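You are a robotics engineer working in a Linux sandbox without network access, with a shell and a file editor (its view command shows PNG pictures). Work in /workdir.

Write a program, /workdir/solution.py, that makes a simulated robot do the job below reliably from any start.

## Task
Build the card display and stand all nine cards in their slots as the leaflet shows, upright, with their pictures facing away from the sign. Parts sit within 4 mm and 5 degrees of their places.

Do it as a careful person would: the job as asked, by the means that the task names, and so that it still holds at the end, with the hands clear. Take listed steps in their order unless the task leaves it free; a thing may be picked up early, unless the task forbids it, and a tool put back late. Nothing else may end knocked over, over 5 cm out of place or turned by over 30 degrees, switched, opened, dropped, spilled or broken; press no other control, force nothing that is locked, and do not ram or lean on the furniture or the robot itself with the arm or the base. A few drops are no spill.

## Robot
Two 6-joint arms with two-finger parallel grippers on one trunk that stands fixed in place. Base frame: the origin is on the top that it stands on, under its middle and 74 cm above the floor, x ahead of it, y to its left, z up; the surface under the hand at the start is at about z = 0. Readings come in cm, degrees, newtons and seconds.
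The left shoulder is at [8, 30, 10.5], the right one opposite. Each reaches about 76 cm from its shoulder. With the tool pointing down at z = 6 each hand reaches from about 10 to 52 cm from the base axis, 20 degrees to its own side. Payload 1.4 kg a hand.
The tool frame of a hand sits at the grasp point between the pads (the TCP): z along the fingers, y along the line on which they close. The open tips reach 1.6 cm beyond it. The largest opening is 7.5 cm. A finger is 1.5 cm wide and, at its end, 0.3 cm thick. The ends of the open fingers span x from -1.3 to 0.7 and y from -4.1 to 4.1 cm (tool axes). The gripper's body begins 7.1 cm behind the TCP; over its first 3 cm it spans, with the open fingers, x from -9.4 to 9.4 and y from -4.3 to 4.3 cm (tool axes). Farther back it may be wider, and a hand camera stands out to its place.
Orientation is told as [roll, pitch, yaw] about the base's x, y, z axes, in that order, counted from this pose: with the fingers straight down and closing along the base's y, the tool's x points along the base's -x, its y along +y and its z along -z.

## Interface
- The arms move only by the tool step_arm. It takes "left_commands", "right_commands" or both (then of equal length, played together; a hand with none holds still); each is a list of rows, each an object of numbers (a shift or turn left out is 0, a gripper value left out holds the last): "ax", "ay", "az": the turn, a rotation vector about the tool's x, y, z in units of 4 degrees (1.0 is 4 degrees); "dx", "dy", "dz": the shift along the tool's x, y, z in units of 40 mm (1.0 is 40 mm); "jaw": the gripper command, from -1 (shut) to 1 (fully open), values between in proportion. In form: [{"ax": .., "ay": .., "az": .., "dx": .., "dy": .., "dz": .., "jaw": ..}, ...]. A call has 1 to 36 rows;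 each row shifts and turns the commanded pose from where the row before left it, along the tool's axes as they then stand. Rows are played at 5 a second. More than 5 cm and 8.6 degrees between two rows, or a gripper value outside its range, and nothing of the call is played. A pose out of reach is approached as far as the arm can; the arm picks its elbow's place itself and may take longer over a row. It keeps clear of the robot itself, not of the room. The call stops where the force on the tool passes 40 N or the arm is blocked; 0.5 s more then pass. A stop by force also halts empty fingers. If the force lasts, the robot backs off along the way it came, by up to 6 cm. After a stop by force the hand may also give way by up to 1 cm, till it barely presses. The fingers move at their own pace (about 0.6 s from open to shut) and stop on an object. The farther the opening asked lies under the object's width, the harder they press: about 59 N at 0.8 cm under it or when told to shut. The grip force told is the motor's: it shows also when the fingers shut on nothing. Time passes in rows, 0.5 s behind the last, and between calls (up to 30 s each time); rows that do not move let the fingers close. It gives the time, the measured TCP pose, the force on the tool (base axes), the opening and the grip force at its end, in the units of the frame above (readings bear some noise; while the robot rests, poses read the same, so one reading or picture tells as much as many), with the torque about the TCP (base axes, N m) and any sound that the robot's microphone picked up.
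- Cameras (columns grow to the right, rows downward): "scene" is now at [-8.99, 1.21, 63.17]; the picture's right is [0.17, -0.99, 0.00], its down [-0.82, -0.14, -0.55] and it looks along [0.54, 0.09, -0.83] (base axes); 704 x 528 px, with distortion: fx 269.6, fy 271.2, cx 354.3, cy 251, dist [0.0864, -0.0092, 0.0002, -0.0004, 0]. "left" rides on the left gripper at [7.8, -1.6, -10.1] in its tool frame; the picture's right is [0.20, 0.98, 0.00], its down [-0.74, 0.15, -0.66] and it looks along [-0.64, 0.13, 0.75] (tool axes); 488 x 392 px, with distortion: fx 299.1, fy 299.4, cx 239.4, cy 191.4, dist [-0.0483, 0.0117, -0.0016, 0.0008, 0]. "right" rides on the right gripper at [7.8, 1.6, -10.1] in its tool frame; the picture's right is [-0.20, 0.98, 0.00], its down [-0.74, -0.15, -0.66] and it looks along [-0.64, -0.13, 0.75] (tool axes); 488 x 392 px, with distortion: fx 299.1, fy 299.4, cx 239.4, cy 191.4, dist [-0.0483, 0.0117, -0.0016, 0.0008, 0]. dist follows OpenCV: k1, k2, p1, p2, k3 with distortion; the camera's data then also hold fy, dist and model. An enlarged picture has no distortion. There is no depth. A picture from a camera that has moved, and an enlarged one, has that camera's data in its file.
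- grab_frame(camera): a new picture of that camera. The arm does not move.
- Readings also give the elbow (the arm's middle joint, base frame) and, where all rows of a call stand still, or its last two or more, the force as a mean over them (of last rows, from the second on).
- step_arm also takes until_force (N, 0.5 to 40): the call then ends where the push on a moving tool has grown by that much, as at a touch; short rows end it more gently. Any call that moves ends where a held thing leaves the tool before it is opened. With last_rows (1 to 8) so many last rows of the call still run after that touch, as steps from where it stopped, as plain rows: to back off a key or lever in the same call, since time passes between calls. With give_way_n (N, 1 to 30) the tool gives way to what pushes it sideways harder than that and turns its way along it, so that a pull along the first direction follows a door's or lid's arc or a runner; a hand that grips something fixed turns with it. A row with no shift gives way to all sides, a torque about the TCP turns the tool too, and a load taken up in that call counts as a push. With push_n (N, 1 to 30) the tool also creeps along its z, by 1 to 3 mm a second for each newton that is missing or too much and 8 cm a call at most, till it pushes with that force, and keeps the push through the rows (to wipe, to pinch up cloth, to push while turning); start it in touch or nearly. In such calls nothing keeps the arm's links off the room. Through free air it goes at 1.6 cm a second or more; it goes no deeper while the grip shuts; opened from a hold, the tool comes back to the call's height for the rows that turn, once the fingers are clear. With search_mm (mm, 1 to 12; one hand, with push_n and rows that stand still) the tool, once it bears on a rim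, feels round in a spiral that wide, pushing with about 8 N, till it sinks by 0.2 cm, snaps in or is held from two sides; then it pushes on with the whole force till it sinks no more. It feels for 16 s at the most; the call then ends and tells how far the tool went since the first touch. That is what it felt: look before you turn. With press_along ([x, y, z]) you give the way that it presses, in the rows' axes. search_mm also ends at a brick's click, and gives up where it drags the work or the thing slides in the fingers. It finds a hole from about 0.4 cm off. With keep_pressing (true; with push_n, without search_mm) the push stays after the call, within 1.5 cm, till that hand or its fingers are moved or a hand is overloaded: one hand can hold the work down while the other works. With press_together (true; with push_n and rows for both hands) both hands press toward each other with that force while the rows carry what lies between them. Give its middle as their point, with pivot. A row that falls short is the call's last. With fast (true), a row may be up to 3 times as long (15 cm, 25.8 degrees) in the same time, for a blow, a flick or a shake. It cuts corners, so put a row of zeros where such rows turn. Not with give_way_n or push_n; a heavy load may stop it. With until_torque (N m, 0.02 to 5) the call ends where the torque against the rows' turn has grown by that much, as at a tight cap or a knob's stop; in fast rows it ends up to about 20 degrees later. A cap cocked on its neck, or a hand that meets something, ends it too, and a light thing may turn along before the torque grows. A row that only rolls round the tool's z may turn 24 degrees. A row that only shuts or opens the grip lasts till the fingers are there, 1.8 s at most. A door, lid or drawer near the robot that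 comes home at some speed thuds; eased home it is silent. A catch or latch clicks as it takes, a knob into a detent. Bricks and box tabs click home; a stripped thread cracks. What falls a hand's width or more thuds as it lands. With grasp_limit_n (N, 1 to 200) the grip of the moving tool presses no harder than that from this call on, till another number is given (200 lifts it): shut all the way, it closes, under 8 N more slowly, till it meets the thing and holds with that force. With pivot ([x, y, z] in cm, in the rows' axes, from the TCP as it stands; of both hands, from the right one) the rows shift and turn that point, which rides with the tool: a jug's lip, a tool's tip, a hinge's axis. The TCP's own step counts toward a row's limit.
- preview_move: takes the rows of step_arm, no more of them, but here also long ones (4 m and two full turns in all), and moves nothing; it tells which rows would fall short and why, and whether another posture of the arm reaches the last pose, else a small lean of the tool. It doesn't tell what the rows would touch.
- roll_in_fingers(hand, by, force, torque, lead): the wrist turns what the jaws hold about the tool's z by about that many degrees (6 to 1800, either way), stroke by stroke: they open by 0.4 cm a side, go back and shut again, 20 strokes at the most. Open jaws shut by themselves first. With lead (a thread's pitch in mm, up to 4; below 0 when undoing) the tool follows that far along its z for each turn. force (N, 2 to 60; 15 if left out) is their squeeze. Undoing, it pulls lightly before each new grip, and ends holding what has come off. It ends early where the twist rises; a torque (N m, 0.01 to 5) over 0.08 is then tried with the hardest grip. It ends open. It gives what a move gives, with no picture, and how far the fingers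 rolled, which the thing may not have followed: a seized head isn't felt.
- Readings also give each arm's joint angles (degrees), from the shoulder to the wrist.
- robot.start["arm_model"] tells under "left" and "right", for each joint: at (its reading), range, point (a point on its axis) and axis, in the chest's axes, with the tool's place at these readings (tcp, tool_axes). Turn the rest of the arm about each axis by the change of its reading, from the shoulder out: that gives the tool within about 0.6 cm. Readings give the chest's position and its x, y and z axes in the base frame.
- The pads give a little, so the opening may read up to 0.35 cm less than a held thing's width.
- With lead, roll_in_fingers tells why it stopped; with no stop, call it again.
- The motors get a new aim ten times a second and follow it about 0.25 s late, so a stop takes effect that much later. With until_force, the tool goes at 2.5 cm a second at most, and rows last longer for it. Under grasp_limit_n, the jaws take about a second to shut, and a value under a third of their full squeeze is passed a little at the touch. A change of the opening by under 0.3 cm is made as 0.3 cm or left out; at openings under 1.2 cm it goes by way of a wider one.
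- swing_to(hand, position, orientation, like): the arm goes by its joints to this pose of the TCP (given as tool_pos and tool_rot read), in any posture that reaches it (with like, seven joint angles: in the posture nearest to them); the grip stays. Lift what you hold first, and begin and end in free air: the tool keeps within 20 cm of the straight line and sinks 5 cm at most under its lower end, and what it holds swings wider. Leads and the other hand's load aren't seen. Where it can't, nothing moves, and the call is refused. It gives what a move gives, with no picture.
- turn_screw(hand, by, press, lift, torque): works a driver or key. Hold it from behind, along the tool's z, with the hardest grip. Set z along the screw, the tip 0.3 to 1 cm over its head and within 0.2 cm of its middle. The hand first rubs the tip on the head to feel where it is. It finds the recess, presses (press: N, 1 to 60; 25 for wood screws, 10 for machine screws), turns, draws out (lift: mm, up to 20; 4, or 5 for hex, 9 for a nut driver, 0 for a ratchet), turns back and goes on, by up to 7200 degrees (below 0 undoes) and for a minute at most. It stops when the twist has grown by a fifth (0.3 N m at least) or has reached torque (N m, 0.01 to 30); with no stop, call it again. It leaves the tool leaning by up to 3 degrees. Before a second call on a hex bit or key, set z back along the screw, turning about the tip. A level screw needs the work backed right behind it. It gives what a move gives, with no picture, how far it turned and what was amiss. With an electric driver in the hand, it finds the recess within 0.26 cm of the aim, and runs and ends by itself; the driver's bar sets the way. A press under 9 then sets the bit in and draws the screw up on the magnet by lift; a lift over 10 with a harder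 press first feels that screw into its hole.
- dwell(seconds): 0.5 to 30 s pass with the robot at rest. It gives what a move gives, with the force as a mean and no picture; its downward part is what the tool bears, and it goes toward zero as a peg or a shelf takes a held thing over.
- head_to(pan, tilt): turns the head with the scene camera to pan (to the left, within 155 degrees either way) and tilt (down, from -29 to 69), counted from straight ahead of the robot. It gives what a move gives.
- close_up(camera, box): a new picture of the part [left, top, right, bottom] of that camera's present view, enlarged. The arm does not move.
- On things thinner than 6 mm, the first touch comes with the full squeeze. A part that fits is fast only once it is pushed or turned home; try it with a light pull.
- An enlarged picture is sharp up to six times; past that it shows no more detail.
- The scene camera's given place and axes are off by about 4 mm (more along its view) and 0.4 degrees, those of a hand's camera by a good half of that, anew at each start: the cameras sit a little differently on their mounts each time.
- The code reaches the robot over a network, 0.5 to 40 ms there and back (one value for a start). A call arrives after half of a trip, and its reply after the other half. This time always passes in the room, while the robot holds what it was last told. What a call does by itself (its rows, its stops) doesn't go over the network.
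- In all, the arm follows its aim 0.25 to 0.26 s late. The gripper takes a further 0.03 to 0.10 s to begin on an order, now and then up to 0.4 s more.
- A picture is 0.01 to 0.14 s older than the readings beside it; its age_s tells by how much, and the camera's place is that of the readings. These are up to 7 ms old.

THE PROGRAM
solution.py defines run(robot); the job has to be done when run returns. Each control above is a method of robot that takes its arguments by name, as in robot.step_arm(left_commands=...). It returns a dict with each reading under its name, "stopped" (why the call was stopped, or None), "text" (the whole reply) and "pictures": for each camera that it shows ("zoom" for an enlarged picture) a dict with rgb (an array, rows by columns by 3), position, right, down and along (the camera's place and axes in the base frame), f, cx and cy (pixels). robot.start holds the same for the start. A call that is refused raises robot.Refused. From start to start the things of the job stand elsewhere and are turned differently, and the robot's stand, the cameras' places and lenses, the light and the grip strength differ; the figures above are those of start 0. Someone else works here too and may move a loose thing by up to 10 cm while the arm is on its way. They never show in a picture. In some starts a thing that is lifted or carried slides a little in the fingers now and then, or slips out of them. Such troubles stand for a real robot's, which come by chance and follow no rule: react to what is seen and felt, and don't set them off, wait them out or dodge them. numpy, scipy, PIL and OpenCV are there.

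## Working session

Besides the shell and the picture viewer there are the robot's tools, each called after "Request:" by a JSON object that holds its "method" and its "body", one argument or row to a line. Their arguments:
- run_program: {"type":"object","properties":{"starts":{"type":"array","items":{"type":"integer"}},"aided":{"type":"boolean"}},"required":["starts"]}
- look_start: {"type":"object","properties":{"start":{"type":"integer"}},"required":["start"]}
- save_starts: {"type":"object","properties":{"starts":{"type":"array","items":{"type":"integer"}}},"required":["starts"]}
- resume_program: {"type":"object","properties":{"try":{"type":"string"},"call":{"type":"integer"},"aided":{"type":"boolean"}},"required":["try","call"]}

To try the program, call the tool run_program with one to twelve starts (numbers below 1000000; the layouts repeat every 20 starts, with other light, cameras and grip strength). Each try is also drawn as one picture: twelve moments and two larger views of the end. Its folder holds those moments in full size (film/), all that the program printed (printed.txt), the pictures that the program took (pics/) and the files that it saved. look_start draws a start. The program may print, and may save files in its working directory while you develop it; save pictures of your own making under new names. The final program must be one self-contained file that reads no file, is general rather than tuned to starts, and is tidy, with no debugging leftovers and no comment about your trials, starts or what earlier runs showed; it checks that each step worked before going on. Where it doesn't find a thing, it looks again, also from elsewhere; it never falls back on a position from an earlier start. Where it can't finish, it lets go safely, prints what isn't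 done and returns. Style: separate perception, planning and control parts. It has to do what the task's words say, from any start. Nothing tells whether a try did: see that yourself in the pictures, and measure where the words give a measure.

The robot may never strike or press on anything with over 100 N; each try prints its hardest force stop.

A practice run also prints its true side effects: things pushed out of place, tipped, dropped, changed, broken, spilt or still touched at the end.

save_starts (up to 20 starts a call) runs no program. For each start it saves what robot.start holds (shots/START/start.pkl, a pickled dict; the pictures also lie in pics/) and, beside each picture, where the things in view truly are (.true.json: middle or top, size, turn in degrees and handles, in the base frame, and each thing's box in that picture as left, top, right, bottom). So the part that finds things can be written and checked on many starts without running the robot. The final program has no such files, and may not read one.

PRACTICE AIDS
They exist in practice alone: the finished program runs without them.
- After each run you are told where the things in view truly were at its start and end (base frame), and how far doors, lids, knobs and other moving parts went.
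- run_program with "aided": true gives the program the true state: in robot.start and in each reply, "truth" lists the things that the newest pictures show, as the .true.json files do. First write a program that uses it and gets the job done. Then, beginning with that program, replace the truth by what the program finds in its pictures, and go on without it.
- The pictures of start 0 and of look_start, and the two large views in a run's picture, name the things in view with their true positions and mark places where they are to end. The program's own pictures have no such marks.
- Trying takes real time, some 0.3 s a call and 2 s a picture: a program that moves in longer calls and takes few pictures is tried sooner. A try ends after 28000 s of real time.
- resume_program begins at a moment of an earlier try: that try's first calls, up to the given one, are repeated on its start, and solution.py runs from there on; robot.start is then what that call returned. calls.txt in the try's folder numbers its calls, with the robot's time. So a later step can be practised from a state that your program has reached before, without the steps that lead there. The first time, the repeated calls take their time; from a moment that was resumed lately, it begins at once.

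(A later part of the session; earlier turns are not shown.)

```bash
cd /workdir; cat src/55_sliding.py; cat dev/x_common.py dev/x_a.py dev/x_c.py dev/build.py dev/ed.py dev/lg.sh
```

```text
WORK_DISTANCE, WORK_BEARING, WORK_TURN = 37.5, 21 * DEG, 30 * DEG     # where the right arm reaches every place
WALL_X, WALL_WIDTH, WALL_OPENING, WALL_DEPTH = 13.24, 1.52, 2.05, 1.1    # the base's wall outside a slot


def flat_poses(rows, height=0.0):
    """Poses from rows of x, y and yaw."""
    cosine, sine = np.cos(rows[..., 2:]), np.sin(rows[..., 2:])
    return from_axes(cosine * X + sine * Y, cosine * Y - sine * X, Z, rows * (1, 1, 0) + height * Z)


def flat_row(p):
    return np.r_[p[:2, 3], yaw_of(p)]


def footprint_gaps(poses, shape, things):
    """How far a shape at each of these poses is from the things, seen from above; below zero where they overlap."""
    half, gaps = np.ptp(shape.skin, axis=0)[:2] / 2, np.full(poses.shape[:-2], 50.0)
    for thing in things:
        frame = flat_poses(flat_row(thing.pose()))
        outline = transform(inverse(frame) @ thing.pose(), thing.shape.skin)
        other = np.ptp(outline, axis=0)[:2] / 2
        relative = inverse(frame @ pose((outline.min(0) + outline.max(0)) / 2)) @ poses
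        turn, shift = relative[..., :2, :2], relative[..., :2, 3]
        apart = np.maximum(np.abs(shift) - other - np.abs(turn) @ half,
                           np.abs(np.einsum("...ij,...i->...j", turn, shift)) - half - other @ np.abs(turn))
        gaps = np.minimum(gaps, apart.max(-1))
    return gaps


def awkwardness(rows, arm):
    """How far these places of the base are from the one that suits the arm best."""
    x, y = np.moveaxis(rows[..., :2] - arm.chain.foot[:2], -1, 0)
    bearing = np.arctan2(y, x)
    turn = (rows[..., 2] - bearing - WORK_TURN + np.pi) % (2 * np.pi) - np.pi
    return ((np.hypot(x, y) - WORK_DISTANCE) / 2) ** 2 + ((bearing - WORK_BEARING) / 0.12) ** 2 + (turn / 0.12) ** 2


def base_way(world, base, arm, random):
    """Poses through which to slide the base to where the arm can build on it, and how much better that place is."""
    start = flat_row(base.pose())
    others = [root for root in world.roots() if root is not base]
    share = np.linspace(0, 1, 41)[:, None]
    blend = np.array([1, 4, 6, 4, 1]) * share ** np.arange(5) * (1 - share) ** np.arange(4, -1, -1)

    def place_costs(rows, gaps):
        return awkwardness(rows, arm) + 2 * np.maximum(1.0 - gaps, 0) ** 2

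    def costs(controls):
        ways = blend @ controls
        gaps = footprint_gaps(flat_poses(ways), base.shape, others)
        steps = np.linalg.norm(np.diff(ways, axis=1) * (1, 1, 14), axis=-1)
        return (place_costs(ways[:, -1], gaps[:, -1]) + 0.05 * np.sqrt(len(share) * (steps ** 2).sum(1))
                + 0.15 * (np.maximum(1.0 - gaps[:, 1:], 0) ** 2 * steps).sum(1))

    goal = arm.chain.foot[:2] + WORK_DISTANCE * np.array([np.cos(WORK_BEARING), np.sin(WORK_BEARING)])
    turn = (WORK_BEARING + WORK_TURN - start[2]) % (2 * np.pi)
    options = []
    for way_round in (turn, turn - 2 * np.pi):
        mean, scatter = line(start, np.r_[goal, start[2] + way_round], 5), np.outer((0, 1, 1, 1, 0.5), (5, 5, 0.25))
        for _ in range(25):
            tries = mean + scatter * random.standard_normal((300, 5, 3))
            best = tries[np.argsort(costs(tries))[:25]]
            mean, scatter = best.mean(0), 0.5 * (scatter + best.std(0))
        options.append(mean)
    way = blend @ options[np.argmin(costs(np.array(options)))]
    before, after = place_costs(way[[0, -1]], footprint_gaps(flat_poses(way[[0, -1]]), base.shape, others))
    return flat_poses(way), before - after


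def wall_stroke(world, base, way):
    """The arm and the pinch on a wall of the base that go farthest along the way, and how far they go."""
    grips = np.array([pose((side * WALL_X, y, BASE_TOP - WALL_DEPTH), lean * DEG * X) @ pose(turn=yaw * DEG * Z)
                      @ from_axes(-X, Y, -Z, FINGER_TIP * Z)
                      for side in (-1, 1) for y in (-6, -2, 2) for lean in (-12, 0, 12) for yaw in (-90, 90)])
    options = []
    for arm in world.arms.values():
        room = Room(world, arm, world.family(base), other_arm=False)
        postures = arm.solve(way[:, None] @ grips)
        slack = np.minimum(arm.slack(postures), arm.slack(arm.solve(shifted(way[:, None] @ grips, 3 * Z))))
        fine = np.cumprod(slack > 6, 0).astype(bool)
        fine[fine] = room.gaps(postures[fine], WALL_OPENING) > 0.3
        fine = np.cumprod(fine, 0).astype(bool)
        merits = fine.sum(0) + 0.2 * np.where(fine, slack, 25).min(0).clip(0, 25) * fine[0] + 4 * grips[:, 2, 2] ** 2
        options.append((merits.max(), fine.sum(0)[merits.argmax()], arm, grips[merits.argmax()]))
    _, count, arm, grip = max(options, key=lambda option: option[0])
    return arm, grip, way[:count]


def fingertip_poses(arm, point, random, tries=40000):
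    """Tool poses within reach, leaning every way, whose shut fingers just touch a level surface at this point."""
    tools = (pose(point, np.c_[random.uniform(-1.1, 1.1, (tries, 2)), np.zeros(tries)])
             @ pose(turn=np.outer(random.uniform(-np.pi, np.pi, tries), Z)) @ from_axes(-X, Y, -Z, FINGER_TIP * Z))
    tools = tools[arm.slack(arm.solve(tools)) > 5][:2500]
    corners = transform(tools, np.array([(x, y, FINGER_TIP) for x in (-0.7, 0.7) for y in (-0.3, 0.3)]))
    return shifted(tools, point - corners[np.arange(len(tools)), corners[..., 2].argmin(1)])


RAKE_POINT, RAKE_PIVOT = 8.8, 7.2       # a shelf that is pulled near one end turns about a point towards the other


def rake_stroke(world, arm, part, random):
    """Tool poses in which a fingertip, caught in a shelf's card slot, swings the near end closer; and its poses."""
    now = part.pose()
    end, face = np.sign(transform(inverse(now), arm.chain.foot[None])[0, :2])
    pivot, slot = transform(now, np.array([(-end * RAKE_PIVOT, 0, 0), (end * RAKE_POINT, 0, SHELF_HEIGHT)]))
    swings = pose(pivot, np.outer(np.arange(0, 31, 1.0) * DEG * end * face, Z)) @ pose(-pivot)
    loose = [thing for thing in world.things() if thing.shape.weight and thing is not part]
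    free = footprint_gaps(swings @ now @ pose(1.4 * face * Y), part.shape, loose) > 1.6
    swings, towards = swings[:int(np.cumprod(free).sum())], face * now[:3, 1]
    if len(swings) < 7:
        return None, None
    shifts = np.vstack([-0.5 * towards, transform(swings, slot[None])[:, 0] - slot + 0.3 * towards])
    tools, room = fingertip_poses(arm, slot, random), Room(world, arm, [part], other_arm=False)
    slack, gaps = np.full(len(tools), 15.0), np.full(len(tools), 1.0)
    for shift in np.vstack([shifts[::6], shifts[-1], shifts[[0, -1]] + 2.5 * Z]):
        postures = arm.solve(shifted(tools, shift))
        slack = np.minimum(slack, arm.slack(postures))
        fine = (slack > 2) & (gaps > LEAST_GAP)
        gaps[fine] = np.minimum(gaps[fine], room.gaps(postures[fine], 0.0))
    fine = (slack > 2) & (gaps > LEAST_GAP)
    if not fine.any():
        return None, None
    merits = 3 * tools[fine, :3, 2] @ towards - tools[fine, 2, 2] - 0.3 / gaps[fine] - 3 / slack[fine]
    say('rake',fine.sum(),'gap %.2f slack %.1f'%tuple(v[fine][merits.argmax()] for v in (gaps,slack)),'swing',len(swings),tools[fine][merits.argmax()][:3,2])  # dbg
    return shifted(tools[fine][merits.argmax()], shifts), swings @ now


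import pickle, time, os, sys
np.set_printoptions(precision=2, suppress=True, linewidth=220)
_log=open('log.txt','w',buffering=1) if os.path.basename(os.path.dirname(os.getcwd()))=='runs' else sys.stdout
def say(*a): print(*a,file=_log)
def overlay(world,view,things=None,s=1.5):
    im=cv2.resize(np.clip(view.rgb[:,:,::-1],0,255).astype(np.uint8),None,fx=s,fy=s,interpolation=cv2.INTER_CUBIC)
    things=things or world.things()
    if not things: return im
    sm=Samples(world,view,things,4.0)
    if len(sm.rows)==0: return im
    off,st=sm.candidates(2.0);f=(st*(np.abs(off)<1)).max(1)
    for p,k,w in zip(sm.pixels,f,sm.weight):
        cv2.circle(im,tuple(np.rint(((p+.5)*s-.5)*8).astype(int)),6,(0,255,0) if k>.4 else (0,255,255) if k>.2 else (255,0,255) if w>.4 else (255,160,0),-1,cv2.LINE_AA,3)
    return im
def state_of(b):
    w=b.world
    return dict(frames=[(f.name,w.frames.index(f.parent) if f.parent else None,f.local.copy(),f.known) for f in w.frames],cov=w.covariance.copy(),depths=[f.depth for f in w.frames],widths=[f.width for f in w.frames],places=[w.frames.index(p.part) if p.part else None for p in b.job.places] if hasattr(b,'job') else [],sags={h:(b.driver.sags[a].samples,b.driver.sags[a].weights) for h,a in w.arms.items()},
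                arms={h:(a.read.copy(),a.opening,a.balance.copy(),b.driver.commands[a].copy(),a.given_camera) for h,a in w.arms.items()})
def set_state(b,s):
    w=b.world
    for f,(n,p,l,k) in zip(w.frames,s['frames']): f.name,f.parent,f.local,f.known=n,(None if p is None else w.frames[p]),l,k
    w.covariance=s['cov'].copy()
    for f,d in zip(w.frames,s.get('depths',[])): f.depth=d
    for f,d in zip(w.frames,s.get('widths',[])): f.width=d
    if hasattr(b,'job'):
        for p,k in zip(b.job.places,s.get('places',[])): p.part=None if k is None else w.frames[k]
    for h,v in s.get('sags',{}).items(): g=b.driver.sags[w.arms[h]]; g.samples,g.weights=v
    for h,a in w.arms.items(): a.read,a.opening,a.balance,b.driver.commands[a],a.given_camera=s['arms'][h]
class Counted:
    def __init__(s,robot): s._r,s.n,s.start,s.Refused=robot,0,robot.start,robot.Refused
    def __getattr__(s,name):
        def call(**k):
            r=getattr(s._r,name)(**k); s.n+=1; return r
        return call
_look=Bench.look
def look(self,arm,*a,**k):
    os.makedirs('looks',exist_ok=True)
    pic=self.driver.picture; keep={}
    def picture(*a,**k):
        p=pic(*a,**k); keep['p']=p; keep['s']=state_of(self); return p
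    self.driver.picture=picture
    r=_look(self,arm,*a,**k); self.driver.picture=pic
    n=self.driver.robot.n
    p=dict(keep['p']); p['rgb']=cv2.imencode('.png',p['rgb'])[1]
    s1=state_of(self); s1['cov']=None; keep['s']['cov']=keep['s']['cov'].astype(np.float32)
    pickle.dump((arm.hand,keep['s'],s1,p),open('looks/%03d.pkl'%n,'wb'))
    say('  [%d] look'%n,arm.hand,'z%.1f'%(r[0].focal[0]/arm.lens.focal[0]),' '.join('%s %d/%.2f%s'%(g.name,f.total,f.overall,'' if f.good else 'X') for g,f in r[1].items() if f.total>5))
    return r
Bench.look=look
def checkpoint(b,name):
    b.driver.set_fingers(b.right,None)
    pickle.dump((b.driver.robot.n,state_of(b)),open('cp_%s.pkl'%name,'wb')); say('checkpoint',name,b.driver.robot.n)
def begin(robot,resume=None):
    robot=Counted(robot)
    if resume:
        run,name=resume
        robot.start=pickle.load(open(f'/workdir/runs/{run}/start.pkl','rb'))
    pickle.dump(robot.start,open('start.pkl','wb'))
    b=Bench(robot); b.job=Job(b)
    if resume:
        robot.n,s=pickle.load(open(f'/workdir/runs/{run}/cp_{name}.pkl','rb')); set_state(b,s)
    return b
def report(b):
    say([(g.name,g.local[:2,3],round(yaw_of(g.local)/DEG,1)) for g in b.fixtures])
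    for a in b.world.arms.values(): say(a.hand,a.zeros.local,a.mount.local[:3,3]-a.chain.foot,turn_of(a.mount.local)/DEG,(inverse(a.given_camera)@a.camera.local)[:3,3],np.sqrt(np.diag(b.world.covariance))[a.camera.unknowns][3:])
def off_of(h,part,place):
    o=inverse(aim_for(place,h.bench.base))@part.pose(); return o[:3,3],np.round(turn_of(o)/DEG,1)
def which(robot,pattern):
    """(run, checkpoint) whose saved readings match robot.start."""
    import glob
    q=np.r_[robot.start['right_tool_pos'],robot.start['left_tool_pos']]; best=(1e9,None)
    for f in glob.glob('/workdir/runs/%s/cp_*.pkl'%pattern):
        run=f.split('/')[-2]; s=pickle.load(open(f,'rb'))[1]
        if s['arms']['left'][0].shape!=(4,4): continue
        e=np.abs(q-np.concatenate([s['arms'][h][0][:3,3] for h in ('right','left')])).max()-1e-5*int(run[:3])
        best=min(best,(e,(run,os.path.basename(f)[3:-4])))
    say('resume',best); return best[1]
def _after(cls,name):
    f=getattr(cls,name)
    def g(self,*a,**k):
        say('>',name,'t=%.0f'%time.process_time()); r=f(self,*a,**k); b=self.bench
        if isinstance(b.driver.robot,Counted): checkpoint(b,'%s%d'%(name,b.driver.robot.n+1))
        return r
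    setattr(cls,name,g)
for _c,_n in ((Hands,'take'),(Hands,'hand_over'),(Job,'fill'),(Job,'mend'),(Job,'set_base'),(Job,'get_to_know')): _after(_c,_n)
_play=Driver.play; PLAYS=[]
def play(self,arm,commands,*a,**k):
    q0,c0=arm.joints.copy(),self.commands[arm].copy()
    try: return _play(self,arm,commands,*a,**k)
    finally:
        if isinstance(self.robot,Counted):
            h=arm.held(); f=sys._getframe(1)
            pickle.dump(dict(n=self.robot.n,hand=arm.hand,by=f.f_code.co_name+'<'+f.f_back.f_code.co_name,q0=q0,c0=c0,q=arm.joints.copy(),c=np.array(commands)[-8:],held=h and h.name,sag=self.sags[arm].at(arm.joints),lead=self.lead(arm,arm.joints),force=LAST.get(arm.hand+'_contact_force'),torque=LAST.get(arm.hand+'_torque'),ja=LAST.get(arm.hand+'_joint angles'),text=LAST.get('text')),open('plays.pkl','ab'))
Driver.play=play
_note=Driver.note; LAST={}
def note(self,reply): LAST.update({k:v for k,v in reply.items() if k!='pictures'}); return _note(self,reply)
Driver.note=note


def run(robot):
    import traceback
    b=begin(robot,which(robot,'[0-9]*') if robot.start['clock']>0 else None); j=b.job
    try: j.do()
    except Exception: say(traceback.format_exc()); print(traceback.format_exc()[-300:])
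    u=j.undone(); say('cpu',time.process_time(),'undone',u); print('undone',len(u),u[:1])
    try:
        for a in b.world.arms.values():
            if not a.held(): b.park(a)
    except Trouble: pass

def run(robot):
    import traceback
    b=begin(robot,which(robot,'041*')); j=b.job; h=j.hands; w=b.world; d=b.driver
    def things():
        t=LAST.get('truth',[]); return t.get('things',[]) if isinstance(t,dict) else t
    def state(place):
        t=[x for x in things() if x['name'].startswith(place.name.split()[0])]
        if not t: return '?'
        aim=aim_for(place,b.base); y=transform(inverse(aim),np.array([t[0]['centre']]))[0,1]
        return '0' if t[0]['tilt']==0 else '%+d'%(t[0]['tilt']*np.sign(y))
    def states(): return ' '.join(state(p) for p in j.places[8:] if p.part)
    TOL=np.array([1.5*DEG,4*DEG,3*DEG,0.5,0.05,0.3])
    def stages(arm,place,ws):
        out=[]
        for o in ws:
            d.set_fingers(arm,o); out.append('%.2f:%s'%(arm.opening,state(place)))
        return ' '.join(out)
    try:
        rnd=np.random.default_rng(0)
        for place in j.places[8:]:
            if not place.part: continue
            place.lean=np.eye(4)
            part=place.part
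            b.examine([part]); j.fault(place)
            aim=aim_for(place,b.base)
            leg=j.planner.best_leg(part,aim,place.depth); arm=leg.arm; grip=leg.grip
            say('leg',arm.hand,leg.grip[:3,3],leg.grip[:3,2])
            st=Station(Room(w,arm,[part],other_arm=False),part.shape,aim,place.depth,Grips(leg.grip[None],np.array([leg.width]),np.zeros(1)))
            h.approach(arm,part,inverse(part.pose())@aim@leg.grip,st.exits[0],2.8,GRIP_LEEWAY)
            aim=aim_for(place,b.base)
            def now():
                o=inverse(aim)@arm.tool.pose(); return 'y%.2f z%.2f r%.1f'%(o[1,3],o[2,3]-grip[2,3],turn_of(o@inverse(grip))[0]/DEG)
            say('E around',place.name,arm.opening,states())
            for rep in range(6):
                s0=state(place); side=0 if s0 in '0?' else -np.sign(int(s0))
                tool=aim@pose(0.1*side*Y)@grip
                ok=d.settle(arm,tool,aim@pose((grip[0,3],0,grip[2,3])),TOL,6)
                d.set_fingers(arm,2.8,grasp_limit_n=2)
                say('E fix',s0,ok,now(),stages(arm,place,(1.2,0.4,0.72,1.04,2.8)),'|',states())
                d.set_fingers(arm,0.0,grasp_limit_n=200)
                w.attach(part,arm.tool,inverse(grip),np.zeros(6)); w.loosen(part,IN_HAND,grip); part.width=leg.width
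                d.glide(arm,h.line_to(arm,shifted(aim@grip,0.8*Z),0.3))
                h.lower(arm,0.5,0); h.lower(arm,0.5,0); h.lower(arm,0.1,4.0); h.relax(arm)
                n0=now(); s0=state(place)
                d.set_fingers(arm,0.0,grasp_limit_n=2); n1=now(); s1=state(place)
                w.attach(part,b.base,inverse(b.base.pose())@aim,SEATED)
                ok='-'
                if rep%2:
                    tool=shifted(aim@grip,(arm.tool.pose()[2,3]-(aim@grip)[2,3]-0.05)*Z)
                    ok=d.settle(arm,tool,aim@pose((grip[0,3],0,grip[2,3])),TOL,4)
                say('E rel',n0,s0,n1,s1,ok,now(),state(place),'->',stages(arm,place,(0.4,0.72,1.04,2.8)),'|',states())
                if state(place)=='0':
                    d.glide(arm,h.line_to(arm,aim@pose(rnd.choice((-1.9,1.9))*Y)@grip,0.25))
                    d.glide(arm,h.line_to(arm,aim@grip,0.4))
            h.withdraw(arm,st.exits[0]); say('E off',states())
    except Exception: say(traceback.format_exc()); print(traceback.format_exc()[-300:])
import glob,sys,re
final=sys.argv[1:2]==['final']
files=sorted(glob.glob('/workdir/src/[0-9]*.py'))+([] if final else ['/workdir/dev/'+f for f in sys.argv[1:]])
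text=''.join(open(f).read() for f in files)
if final: text=''.join(l for l in text.splitlines(True) if not l.rstrip().endswith('# dbg'))
open('/workdir/solution.py','w').write(text)
compile(text,'solution.py','exec')
import glob
def sub(name,a,b,n=1):
    f=glob.glob('/workdir/src/%s*'%name)[0] if name[0].isdigit() else name
    s=open(f).read(); assert a in s,(f,a); open(f,'w').write(s.replace(a,b) if n==0 else s.replace(a,b,n))
def between(name,a,b,new):
    """replace from the start of a up to (not including) b; b=None -> end of file"""
    f=glob.glob('/workdir/src/%s*'%name)[0] if name[0].isdigit() else name
    s=open(f).read(); i=s.index(a); j=len(s) if b is None else s.index(b,i+1); open(f,'w').write(s[:i]+new+s[j:])
#!/bin/bash
# lg.sh run from-pattern nlines [all]
f=$(ls -d /workdir/runs/$1 /workdir/runs/$1_* 2>/dev/null | tail -1)/log.txt
if [ -z "$4" ]; then grep -v -e '^  \[' -e 'drag' -e doubt -e checkpoint -e '^> ' -e '^ *File' -e '^    ' $f; else grep -v -e drag -e checkpoint -e '^> ' -e '^ *File' -e '^    [^d]' $f; fi | sed 's/array//g; s/np.float64//g; s/  */ /g; s/\[ /[/g; s/\(\.[0-9][0-9]\)[0-9]*/\1/g' | cut -c1-160 | awk "/$2/{p=1} p" | head -$3
```

```bash
cd /workdir; cat dev/x_b.py; cat src/30_kinematics.py | sed -n 1,135p; cat dev/tools.py dev/show.py
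```

```text
def run(robot):
    import traceback
    b=begin(robot,which(robot,'037*')); j=b.job; h=j.hands; w=b.world; d=b.driver
    try:
        arm=b.right; part=arm.held(); place=[p for p in j.places if p.kind==part.name][0]
        station = Station(Room(w, arm, other_arm=False), part.shape, aim_for(place, b.base), place.depth, held_grip(arm, part.width))
        w.relabel(part, inverse(station.tools[0] @ part.local) @ aim_for(place, b.base))
        way = straight_way(Room(w, arm, other_arm=False), h.tool_over(arm, place, 1.65), Z, 0, 3, part.width, arm.load())
        b.go(arm, way[-1]); h.inspect(arm)
        say('in',h.feel_in(arm,place))
        grip=inverse(part.local); grip=pose(grip[:3,3]*(1,0,1))@from_axes(unit(grip[:3,0]*(1,0,1)),unit(grip[:3,1]*(0,1,0)),unit(grip[:3,2]*(1,0,1)),np.zeros(3))
        def truth():
            t=[t for t in LAST.get('truth',{}).get('things',[]) if t['name'].startswith(part.name.split()[0])] if isinstance(LAST.get('truth'),dict) else [t for t in LAST.get('truth',[]) if t['name'].startswith(part.name.split()[0])]
            return [(x['centre'],x['tilt']) for x in t]
        w.attach(part,b.base,inverse(b.base.pose())@aim_for(place,b.base),SEATED)
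        d.set_fingers(arm,2.6); b.look(arm)
        aim=aim_for(place,b.base)
        def state():
            t=truth()
            if not t: return '?'
            y=transform(inverse(aim),np.array([t[0][0]]))[0,1]
            return '0' if t[0][1]==0 else '%+d'%(t[0][1]*np.sign(y))
        rnd=np.random.default_rng(1)
        for rep in range(2):
          for lean,pre in ((2,0.1),(-2,0.1),(3,0.1),(-3,0.1),(1,0.1),(-1,0.1),(2,0.25),(-2,0.25)):
            for proto in 'AB':
                tool=aim@grip
                d.settle(arm,tool,tool,np.array([1*DEG,1.5*DEG,1*DEG,0.3,0.1,0.3]),3); s0=state()
                d.set_fingers(arm,0.0,grasp_limit_n=200); keep=d.habits[arm]
                tool=aim@pose((0,np.sign(lean)*(0.05+pre),0.9),-lean*DEG*X)@pose((0,0,-0.9))@grip
                d.glide(arm,line(arm.joints,arm.solve(tool),4)[[1,2,3,3]],2*PUSH_DOWN)
                o=inverse(aim)@arm.tool.pose()@inverse(grip); s1=state()
                if proto=='B': d.set_fingers(arm,0.0,grasp_limit_n=2)
                d.set_fingers(arm,2.8); out=[state()]
                for dt in (1,5,30,30,30): d.wait(dt); out.append(state())
                say(proto,'lean',lean,pre,'at',o[:3,3],turn_of(o)/DEG,s0,s1,'->',*out)
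    except Exception: say(traceback.format_exc()); print(traceback.format_exc()[-300:])

# ======================================================================================
# Kinematics
# ======================================================================================

TOOL_DOWN = np.diag([-1.0, 1.0, -1.0])
MOVING_JOINTS = [0, 1, 3, 4, 5, 6]
SQUARE = np.array([0.0, 0.0, 90.0, 0.0, 90.0, 0.0])   # upper arm upright, tool level
OPEN = 7.5


def read_pose(position, angles):
    result = pose(position)
    result[:3, :3] = Rotation.from_euler("xyz", angles, degrees=True).as_matrix() @ TOOL_DOWN
    return result


def pose_angles(p):
    return Rotation.from_matrix(p[:3, :3] @ TOOL_DOWN).as_euler("xyz", degrees=True)


class Chain:
    """An arm's links and joints. All methods take stacks."""

    def __init__(self, start, hand):
        model, chest = start["arm_model"][hand], np.array(start["chest position"])
        at = np.array(model["at"])[MOVING_JOINTS]
        self.low, self.high = np.array(model["range"])[MOVING_JOINTS].T
        self.low, self.high = self.low + 0.6, self.high - 0.6
        moved, points, axes = np.eye(4), [], []
        for point, axis, change in zip(np.array(model["point"])[MOVING_JOINTS] + chest,
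                                       unit(np.array(model["axis"])[MOVING_JOINTS]), SQUARE - at):
            points.append(transform(moved, point[None])[0])
            axes.append(moved[:3, :3] @ axis)
            moved = moved @ pose(point) @ pose(turn=axis * change * DEG) @ pose(-point)
        tcp = transform(moved, (model["tcp"] + chest)[None])[0]
        wrist = np.array([points[4][0], points[4][1], points[5][2]])
        self.signs = np.sign([axes[0][2], axes[1][1], axes[2][1], axes[3][1], axes[4][2], axes[5][0]])
        self.foot = np.array([points[0][0], points[0][1], points[1][2]])
        self.shoulder = points[1][0] - points[0][0]
        self.upper_arm = points[2][2] - points[1][2]
        ahead, _, up = points[3] - points[2]
        self.forearm, self.forearm_rise = np.hypot(ahead, up), np.arctan2(up, ahead)
        self.low[2] = self.forearm_rise / DEG + 4
        self.wrist_link = wrist[0] - points[3][0]
        self.tool_ahead, self.tool_below = tcp[0] - wrist[0], wrist[2] - tcp[2]

    def links(self, joints):
        """Frames of the shoulder, elbow, wrist and tool, and the joints' points and axes."""
        a = np.moveaxis((np.asarray(joints, float) - SQUARE) * self.signs * DEG, -1, 0)[..., None]
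        out, side = np.cos(a[0]) * X + np.sin(a[0]) * Y, np.cos(a[0]) * Y - np.sin(a[0]) * X
        pitches = np.cumsum(a[1:4], 0)
        ahead, up = np.cos(pitches) * out - np.sin(pitches) * Z, np.sin(pitches) * out + np.cos(pitches) * Z
        shoulder = self.foot + self.shoulder * out
        elbow = shoulder + self.upper_arm * up[0]
        pitch = elbow + self.forearm * (np.cos(self.forearm_rise) * ahead[1] + np.sin(self.forearm_rise) * up[1])
        wrist = pitch + self.wrist_link * ahead[2]
        z = np.cos(a[4]) * ahead[2] + np.sin(a[4]) * side
        x = -np.cos(a[5]) * up[2] - np.sin(a[5]) * np.cross(z, up[2])
        frames = [from_axes(ahead[k], side, up[k], origin) for k, origin in enumerate((shoulder, elbow, pitch))]
        frames.append(from_axes(x, np.cross(z, x), z, wrist + self.tool_ahead * z + self.tool_below * x))
        points = np.stack(np.broadcast_arrays(self.foot, shoulder, elbow, pitch, wrist, wrist), -2)
        axes = np.stack(np.broadcast_arrays(Z, side, side, side, up[2], z), -2) * self.signs[:, None]
        return frames, points, axes

    def tool(self, joints):
        return self.links(joints)[0][-1]

    def solve(self, tool):
        """Joint angles for a tool pose, elbow up; stretched where it is out of reach."""
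        x, z = tool[..., :3, 0], tool[..., :3, 2]
        wrist = tool[..., :3, 3] - self.tool_ahead * z - self.tool_below * x - self.foot
        out = unit(wrist * [1, 1, 0])
        side = np.cross(Z, out)
        sideways = np.sum(z * side, -1)
        ahead = unit(z - sideways[..., None] * side)
        up = np.cross(ahead, side)
        pitch = np.arctan2(-ahead[..., 2], np.sum(ahead * out, -1))
        roll = np.arctan2(-np.sum(x * np.cross(z, up), -1), -np.sum(x * up, -1))
        reach = wrist - self.wrist_link * ahead
        r, h = np.sum(reach * out, -1) - self.shoulder, reach[..., 2]
        cosine = (r * r + h * h - self.upper_arm ** 2 - self.forearm ** 2) / (2 * self.upper_arm * self.forearm)
        bend = np.arccos(np.clip(cosine, -1, 1))
        lean = np.arctan2(r, h) - np.arctan2(self.forearm * np.sin(bend), self.upper_arm + self.forearm * np.cos(bend))
        elbow = bend + self.forearm_rise - np.pi / 2
        angles = [np.arctan2(out[..., 1], out[..., 0]), lean, elbow, pitch - lean - elbow,
                  np.arcsin(np.clip(sideways, -1, 1)), roll]
        return np.stack(angles, -1) / DEG * self.signs + SQUARE

    def rates(self, joints):
        """The tool's (turn, shift) in the world for one degree of each joint."""
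        frames, points, axes = self.links(joints)
        shifts = np.cross(axes, frames[-1][..., None, :3, 3] - points)
        return np.swapaxes(np.concatenate([axes, shifts], -1), -1, -2) * DEG


def balls(a, b, count, radius):
    return np.c_[line(a, b, count), np.full(count, radius)]


FINGER_TIP, FINGER_ROOT = 1.6, -6.6
FINGER_OUTLINE = [(FINGER_TIP, 0.7, -0.7), (0.0, 0.8, -1.8), (-2.0, 0.9, -3.5), (-4.0, 1.0, -5.6),
                  (-5.4, 1.1, -7.8), (FINGER_ROOT, 1.2, -9.4)]       # z, and x of both edges


def finger_thickness(z):
    return np.interp(z, [FINGER_ROOT, FINGER_TIP], [2.4, 0.3])


def finger_balls(opening):
    rows = []
    heights, fronts, backs = np.array(FINGER_OUTLINE[::-1]).T
    for z in (1.4, 0.7, 0.0, -0.9, -1.9, -3.0, -4.3, -5.8):
        radius = finger_thickness(z) / 2 + 0.05
        front, back = np.interp(z, heights, fronts) - radius, np.interp(z, heights, backs) + radius
        for y in (-opening / 2 - radius, opening / 2 + radius):
            rows.append(balls((front, y, z), (back, y, z), 2 + int((front - back) / 1.9), radius))
    for y in (-opening / 2 - 0.9, opening / 2 + 0.9):
        rows.append(balls((-8.8, y, -7.4), (-7.0, y, -7.6), 2, 1.1))
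    return np.vstack(rows)


def link_balls(camera_side):
    """Balls that cover the upper arm, the forearm, the wrist and the gripper's body."""
    camera = (8.8, 1.9 * camera_side, -11.2)
    gripper = [balls((0.2, y, -8.1), (-8.5, y, -8.1), 6, 1.2) for y in (-3.2, 0, 3.2)]
    gripper += [balls((-4.4, 0, -11.5), (-4.4, 0, -18), 3, 3.3), balls((-8.3, 0, -10.6), (-8.3, 0, -10.6), 1, 2.0),
                balls((0, 0.5 * camera_side, -12.5), camera, 5, 0.8), balls(camera, camera, 1, 1.8)]
    return [balls((0, 0, 5), (0, 0, 26.4), 6, 4.2),
            np.vstack([balls((0, 0, 0), (1, 0, 4), 2, 5.0), balls((6, 0, 6), (24.5, 0, 6), 6, 3.9)]),
            np.vstack([balls((0, 0, 0), (2, 0, 3), 2, 4.3), balls((7, 0, 5.5), (7, 0, 7.5), 2, 4.2)]),
            np.vstack(gripper)]

import sys,json,glob,pickle,os,time
_src=''.join(open(f).read() for f in sorted(glob.glob('/workdir/src/[0-9]*.py'))+['/workdir/dev/x_common.py'])
open('/tmp/sol_dev.py','w').write(_src); sys.path.insert(0,'/tmp')
from sol_dev import *
import sol_dev
def load(f):
    c=json.load(open(f.replace('.png','.json')))
    c={k:(np.array(v) if isinstance(v,list) else v) for k,v in c.items()}
    c['rgb']=cv2.imread(f)[:,:,::-1].copy(); return c
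def grid(ims,out='/workdir/view/a.png',cols=2):
    h=max(i.shape[0] for i in ims);w=max(i.shape[1] for i in ims);cols=min(cols,len(ims));rows=(len(ims)+cols-1)//cols
    S=np.zeros((rows*h,cols*w,3),np.uint8)
    for k,i in enumerate(ims):
        r,c=divmod(k,cols);S[r*h:r*h+i.shape[0],c*w:c*w+i.shape[1]]=i
    cv2.imwrite(out,S)
def rundir(r): return sorted(glob.glob(f'/workdir/runs/{r}')+glob.glob(f'/workdir/runs/{r}_*'))[-1]
class Dummy:
    Refused=Exception
    def __init__(s,start): s.start=start
def bench_of(run): return Bench(Dummy(pickle.load(open(rundir(run)+'/start.pkl','rb'))))
def load_look(run,n,after=True,b=None):
    b=b or bench_of(run)
    hand,s0,s1,p=pickle.load(open(rundir(run)+'/looks/%03d.pkl'%n,'rb'))
    s0['cov']=s0['cov'].astype(float); s1['cov']=s0['cov']; set_state(b,s1 if after else s0)
    p['rgb']=cv2.imdecode(p['rgb'],1); a=b.world.arms[hand]
    return b,a,View(b.world,a,p)
def looks_of(run): return sorted(int(os.path.basename(f)[:-4]) for f in glob.glob(rundir(run)+'/looks/*.pkl'))
def raw(v,s=1): return cv2.resize(np.clip(v.rgb[:,:,::-1],0,255).astype(np.uint8),None,fx=s,fy=s,interpolation=cv2.INTER_CUBIC)
def rectify(v,frame,xr,yr,s=30,step=1):
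    xs=np.arange(xr[0]*s,xr[1]*s)/s;ys=np.arange(yr[1]*s,yr[0]*s,-1)/s
    P=np.stack(np.broadcast_arrays(xs[None],ys[:,None],0),-1).reshape(-1,3)
    px=v.project(transform(inverse(v.camera.pose())@frame,P)).reshape(len(ys),len(xs),2)
    im=np.clip(v.colours(px)[:,:,::-1],0,255).astype(np.uint8).copy();im[~v.inside(px,0)]=0
    for x in np.arange(np.ceil(xr[0]/step)*step,xr[1],step):
        u=int(round((x-xr[0])*s));cv2.putText(im,'%g'%x,(u-5,10),0,.33,(255,255,0),1)
        for y in np.arange(np.ceil(yr[0]/step)*step,yr[1],step):
            w=int(round((yr[1]-y)*s));cv2.circle(im,(u,w),1,(255,0,0),-1);cv2.putText(im,'%g'%y,(0,w+4),0,.33,(255,255,0),1)
    return im
def load_cp(run,name):
    b=bench_of(run); b.job=Job(b); set_state(b,pickle.load(open(rundir(run)+'/cp_%s.pkl'%name,'rb'))[1]); return b
def binding(w,arm,q,opening,ignore=()):
    c,r=arm.balls(q[None],opening); c=c[0]; out=[]
    for t in w.things():
        if t in ignore or t.parent is arm.tool: continue
        d=box_distances(c,*w.boxes([t]))-r; out.append((round(d.min(),2),t.name,int(d.argmin())))
    R=Room(w,arm); d=np.linalg.norm(c[6:,None]-R.rounds[:,:3],axis=-1)-r[6:,None]-R.rounds[:,3]; out.append((round(d.min(),2),'round',np.unravel_index(d.argmin(),d.shape)))
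    return sorted(out,key=lambda o:o[0])[:4]
def plays(run):
    out=[]; f=open(rundir(run)+'/plays.pkl','rb')
    while True:
        try: out.append(pickle.load(f))
        except EOFError: return out
from tools import *
run,cols,s=sys.argv[1],int(sys.argv[2]),float(sys.argv[3]);ims=[];b=bench_of(run)
for n in sys.argv[4:]:
    _,a,v=load_look(run,int(n.rstrip('rb')),not n.endswith('b'),b)
    im=raw(v,s) if n.endswith('r') else overlay(b.world,v,s=s);cv2.putText(im,n+a.hand[0],(4,16),0,.55,(0,255,255),2);ims.append(im)
grid(ims,cols=cols)
```

```bash
cd /workdir; ls runs | tail -30; ls runs/042_start21; grep -h '^E' runs/042*/log.txt | cut -c1-200 | head -70
```

```text
032_start8
033_start1
033_start2
033_start3
033_start4
034_start2
034_start4
035_start4
036_start6
037_start1
037_start11
037_start12
037_start14
037_start15
037_start17
037_start18
037_start2
038_start12
039_start12
040_start12
041_start19
041_start21
041_start22
041_start31
041_start34
041_start35
041_start37
041_start38
042_start21
043_start21
calls.txt
cp_fill1007.pkl
cp_fill1047.pkl
cp_fill1098.pkl
cp_fill1148.pkl
cp_fill898.pkl
cp_fill945.pkl
cp_hand_over922.pkl
cp_hand_over969.pkl
cp_take1018.pkl
cp_take1058.pkl
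cp_take1109.pkl
cp_take848.pkl
cp_take906.pkl
cp_take954.pkl
film
film.png
log.txt
looks
pics
plays.pkl
printed.txt
solution.py
start.pkl
E around red card 1.91 -6 -6 -6
E t 0.2 -0.36(2,z0.0) -6 0.19(1,z0.0) +1 -> -4 | -4 -6 -6
E t 0.0 -0.53(1,z0.0) -6 -0.05(2,z0.1) 0 -> 0 | 0 -6 -6
E t 0.1 -0.42(2,z-0.0) -6 0.10(1,z0.2) 0 -> 0 | 0 -6 -6
E t 0.3 -0.40(2,z0.2) -6 0.31(1,z0.1) +3 -> +3 | +3 -6 -6
E t 0.4 -0.49(1,z0.1) -5 0.33(2,z0.2) +2 -> +2 | +2 -6 -6
E t -0.1 -0.54(1,z0.1) -6 -0.15(1,z0.1) 0 -> 0 | 0 -6 -6
E t 0.2 -0.48(1,z0.1) -6 0.18(1,z0.2) +1 -> 0 | 0 -6 -6
E t 0.1 -0.56(1,z0.2) -6 0.20(1,z0.2) +1 -> 0 | 0 -6 -6
E t 0.3 -0.45(2,z0.1) -6 0.40(1,z0.1) +4 -> +4 | +4 -6 -6
E t 0.2 -0.51(1,z0.0) -5 0.21(2,z-0.0) +2 -> +2 | +2 -6 -6
E off +2 -6 -6
E around blue card 1.91 +2 -6 -6
E t 0.2 -0.73(1,z0.1) -7 0.08(2,z-0.1) 0 -> 0 | 0 0 -6
E t 0.0 -0.62(1,z0.1) -6 -0.08(2,z-0.3) 0 -> 0 | 0 0 -6
E t 0.1 -0.63(1,z0.0) -6 -0.14(2,z-0.2) 0 -> 0 | 0 0 -6
E t 0.3 -0.64(1,z-0.1) -6 0.12(2,z-0.2) 0 -> 0 | 0 0 -6
E t 0.4 -0.54(1,z-0.1) -6 0.38(1,z-0.4) +3 -> +3 | 0 +3 -6
E t -0.1 -0.61(1,z-0.1) -6 -0.10(1,z-0.2) 0 -> 0 | 0 0 -6
E t 0.2 -0.50(1,z0.0) -6 0.23(1,z-0.3) +1 -> 0 | 0 0 -6
E t 0.1 -0.55(2,z-0.1) -6 0.06(1,z-0.4) 0 -> 0 | 0 0 -6
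E t 0.3 -0.50(1,z-0.0) -6 0.36(1,z-0.3) +3 -> +3 | 0 +3 -6
E t 0.2 -0.47(2,z0.0) -5 0.28(1,z-0.4) +2 -> +2 | 0 +2 -6
E off 0 +2 -6
E around yellow card 1.91 0 +2 -6
E t 0.2 -0.37(2,z-0.3) -6 0.20(1,z-0.7) +1 -> 0 | 0 +2 0
E t 0.0 -0.48(1,z-0.1) -6 0.12(1,z-0.5) 0 -> 0 | 0 +2 0
E t 0.1 -0.36(2,z-0.2) -6 0.31(1,z-0.5) +3 -> +3 | 0 +2 +3
E t 0.3 -0.30(2,z0.1) -4 0.47(1,z-0.4) +5 -> +5 | 0 +2 +5
E t 0.4 -0.22(2,z-0.2) -3 0.68(1,z-0.4) +7 -> +6 | 0 0 +6
E t -0.1 -0.12(2,z0.0) 0 0.13(1,z-0.4) 0 -> 0 | 0 0 0
E t 0.2 -0.20(2,z0.0) +1 0.44(1,z-0.4) +6 -> +6 | 0 0 +6
E t 0.1 -0.18(2,z-0.1) +1 0.36(1,z-0.5) +6 -> +6 | 0 0 +6
E t 0.3 -0.31(2,z-0.2) -3 0.48(1,z-0.3) +4 -> +4 | 0 0 +4
E t 0.2 -0.16(2,z-0.1) +2 0.37(1,z-0.3) +6 -> +6 | 0 0 +6
E off 0 0 +6
E before release 0 0 +6
E released 0 0 +6 +3
E new purple card -0.37(2,z0.1) -6 -0.01(2,z0.0) 0 | 0 0 +6 -5
E off 0 0 +6 -4
E before release 0 0 +6 -5
E released 0 0 +6 0 -5
E new pink card -0.52(1,z-0.1) -6 0.20(1,z-0.0) +2 | 0 0 +6 +2 -6
E off 0 0 +6 +2 -6
E before release 0 0 +6 0 -6
E released 0 0 +6 +2 0 -6
E new green card -0.45(2,z-0.2) -5 0.16(2,z-0.0) +3 | 0 0 +6 +3 0 -6
E off 0 0 +6 +3 0 -6
E before release 0 0 +6 +3 0 -6
E released 0 0 +6 +3 0 -6 ?
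E new black card -0.45(2,z-0.0) ? 0.08(2,z-0.2) ? | 0 0 +6 +3 0 -6 ?
E off 0 0 +6 +3 0 -6 ?
E before release 0 0 +6 +4 0 -6 ?
E released 0 0 +6 +4 0 -6 ? ?
E new teal card -0.44(2,z0.1) ? 0.13(1,z0.2) ? | 0 0 +6 +4 0 -6 ? ?
E off 0 0 +6 +4 0 -6 ? ?
E before release 0 0 +6 +4 0 -6 ? ?
E released 0 0 +6 +4 0 -6 +3 ? ?
E new orange card -0.56(1,z-0.2) -6 -0.09(2,z0.1) 0 | 0 0 +6 +5 0 -6 0 ? ?
E off 0 0 +6 +5 0 -6 0 ? ?
E end 0 0 +6 +5 0 -6 0 ? ?
```

```bash
cd /workdir; sed -n '/^def run(robot):/,$p' runs/042_start21/solution.py | tail -62; python3 - <<'E'
import json,glob
print(open(glob.glob('/workdir/shots/*/pics/*scene*.true.json')[0]).read()[:1500] if glob.glob('/workdir/shots/*/pics/*scene*.true.json') else glob.glob('/workdir/shots/*')[:3])
E
```

```text
Driver.note=note

def run(robot):
    import traceback
    b=begin(robot,which(robot,'041*')); j=b.job; h=j.hands; w=b.world; d=b.driver
    def things():
        t=LAST.get('truth',[]); return t.get('things',[]) if isinstance(t,dict) else t
    def state(place):
        t=[x for x in things() if x['name'].startswith(place.name.split()[0])]
        if not t: return '?'
        aim=aim_for(place,b.base); y=transform(inverse(aim),np.array([t[0]['centre']]))[0,1]
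        return '0' if t[0]['tilt']==0 else '%+d'%(t[0]['tilt']*np.sign(y))
    def states(): return ' '.join(state(p) for p in j.places[8:] if p.part)
    def stroke(arm,place,grip,t,side):
        aim=aim_for(place,b.base); y=t+side*(arm.opening/2-0.12)
        def now(): return (inverse(aim)@arm.tool.pose())[1,3]
        n=0
        for n in range(3):
            if side*(y-now())<0.08 and n: break
            ps=h.line_to(arm,aim@pose(y*Y)@grip,0.15)
            d.glide(arm,ps)
        o=inverse(aim)@arm.tool.pose()@inverse(grip)
        return '%.2f(%d,z%.1f)'%(now()-side*(arm.opening/2-0.12),n,o[2,3])
    try:
        for place in j.places[8:]:
            if not place.part: continue
            part=place.part
            b.examine([part]); j.fault(place)
            aim=aim_for(place,b.base)
            leg=j.planner.best_leg(part,aim,place.depth); arm=leg.arm
            say('leg',arm.hand,leg.grip[:3,3],leg.grip[:3,2])
            st=Station(Room(w,arm,[part],other_arm=False),part.shape,aim,place.depth,Grips(leg.grip[None],np.array([leg.width]),np.zeros(1)))
            y0=(inverse(aim)@part.pose()@leg.grip)[1,3]
            h.approach(arm,part,inverse(part.pose())@aim@pose(0.6*y0*Y)@leg.grip,st.exits[0],2.0,GRIP_LEEWAY)
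            say('E around',place.name,arm.opening,states())
            for t in (0.2,0.0,0.1,0.3,0.4,-0.1,0.2,0.1,0.3,0.2):
                a=stroke(arm,place,leg.grip,-0.55,-1); s1=state(place)
                c=stroke(arm,place,leg.grip,t,1); s2=state(place)
                d.glide(arm,h.line_to(arm,aim@pose(0.2*Y)@leg.grip,0.2)); s3=state(place)
                say('E t',t,a,s1,c,s2,'->',s3,'|',states())
            h.withdraw(arm,st.exits[0]); say('E off',states())
            w.attach(part,b.base,inverse(b.base.pose())@aim,SEATED*(2,1,1,1,1,1))
        let_go=Hands.let_go
        def let(self,arm,place,way_out):
            part,base=arm.held(),b.base; grip=inverse(part.local)
            grip=pose(grip[:3,3]*(1,0,1))@from_axes(unit(grip[:3,0]*(1,0,1)),unit(grip[:3,1]*(0,1,0)),unit(grip[:3,2]*(1,0,1)),np.zeros(3))
            say('E before release',states())
            d.set_fingers(arm,0.0,grasp_limit_n=2)
            place.part,part.depth=part,place.depth
            w.attach(part,base,inverse(base.pose())@aim_for(place,base),SEATED*(2,1,1,1,1,1))
            d.set_fingers(arm,2.0); say('E released',states())
            a=stroke(arm,place,grip,-0.55,-1); s1=state(place)
            c=stroke(arm,place,grip,0.2,1); s2=state(place)
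            d.glide(arm,h.line_to(arm,aim_for(place,base)@pose(0.2*Y)@grip,0.2))
            say('E new',place.name,a,s1,c,s2,'|',states())
            self.withdraw(arm,way_out); say('E off',states())
        Hands.let_go=let
        for step in j.steps[-2:]:
            for place in sorted(step,key=lambda p:-p.local[0,3]):
                j.persist(j.fill,place)
        b.park(b.right); b.look_from_above(b.right,b.base.pose()[:2,3]); d.wait(1); say('E end',states())
    except Exception: say(traceback.format_exc()); print(traceback.format_exc()[-300:])
{"time_s": 0.0, "things": [{"name": "display base", "centre": [43.7, -9.5, 2.5], "size": [28.0, 20.0, 5.0], "yaw": 136.0, "tilt": 0, "foot_top_z": [0.0, 5.0], "box": [275, 204, 411, 340]}, {"name": "stepped side", "centre": [22.2, 22.7, 6.2], "size": [0.9, 13.5, 11.4], "yaw": 141.0, "tilt": 0, "foot_top_z": [0.5, 11.9], "box": [435, 147, 486, 194]}, {"name": "sign post", "centre": [11.3, 8.7, 10.5], "size": [1.2, 1.2, 20.0], "yaw": 141.0, "tilt": 0, "foot_top_z": [0.5, 20.5], "box": [398, 101, 410, 146]}, {"name": "stepped side", "centre": [19.1, 25.3, 6.2], "size": [0.9, 13.5, 11.4], "yaw": 141.0, "tilt": 0, "foot_top_z": [0.5, 11.9], "box": [446, 134, 494, 182]}, {"name": "sign post", "centre": [10.9, 14.9, 10.5], "size": [1.2, 1.2, 20.0], "yaw": 141.0, "tilt": 0, "foot_top_z": [0.5, 20.5], "box": [422, 97, 437, 142]}, {"name": "display sign", "centre": [59.2, -23.2, 2.8], "size": [21.0, 2.2, 4.5], "yaw": -131.0, "tilt": 0, "foot_top_z": [0.5, 5.0], "box": [250, 306, 330, 370]}, {"name": "card shelf", "centre": [73.7, -35.9, 1.3], "size": [27.0, 3.6, 1.6], "yaw": -131.0, "tilt": 0, "foot_top_z": [0.5, 2.1], "box": [183, 366, 291, 459]}, {"name": "red tree card", "centre": [25.1, 15.9, 5.0], "size": [6.4, 0.2, 8.5], "yaw":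 141.0, "tilt": 0, "foot_top_z": [0.7, 9.2], "box": [428, 167, 446, 200]}, {"name": "blue star card", "centre": [30.2, 8.2, 5.0], "size": [6.4, 0.2, 8.5], "yaw": 141.0, "tilt": 0, "foot_top_z": [0.7, 9.2], "box": [401, 189, 419, 222]}, {"name": "yellow baub
```

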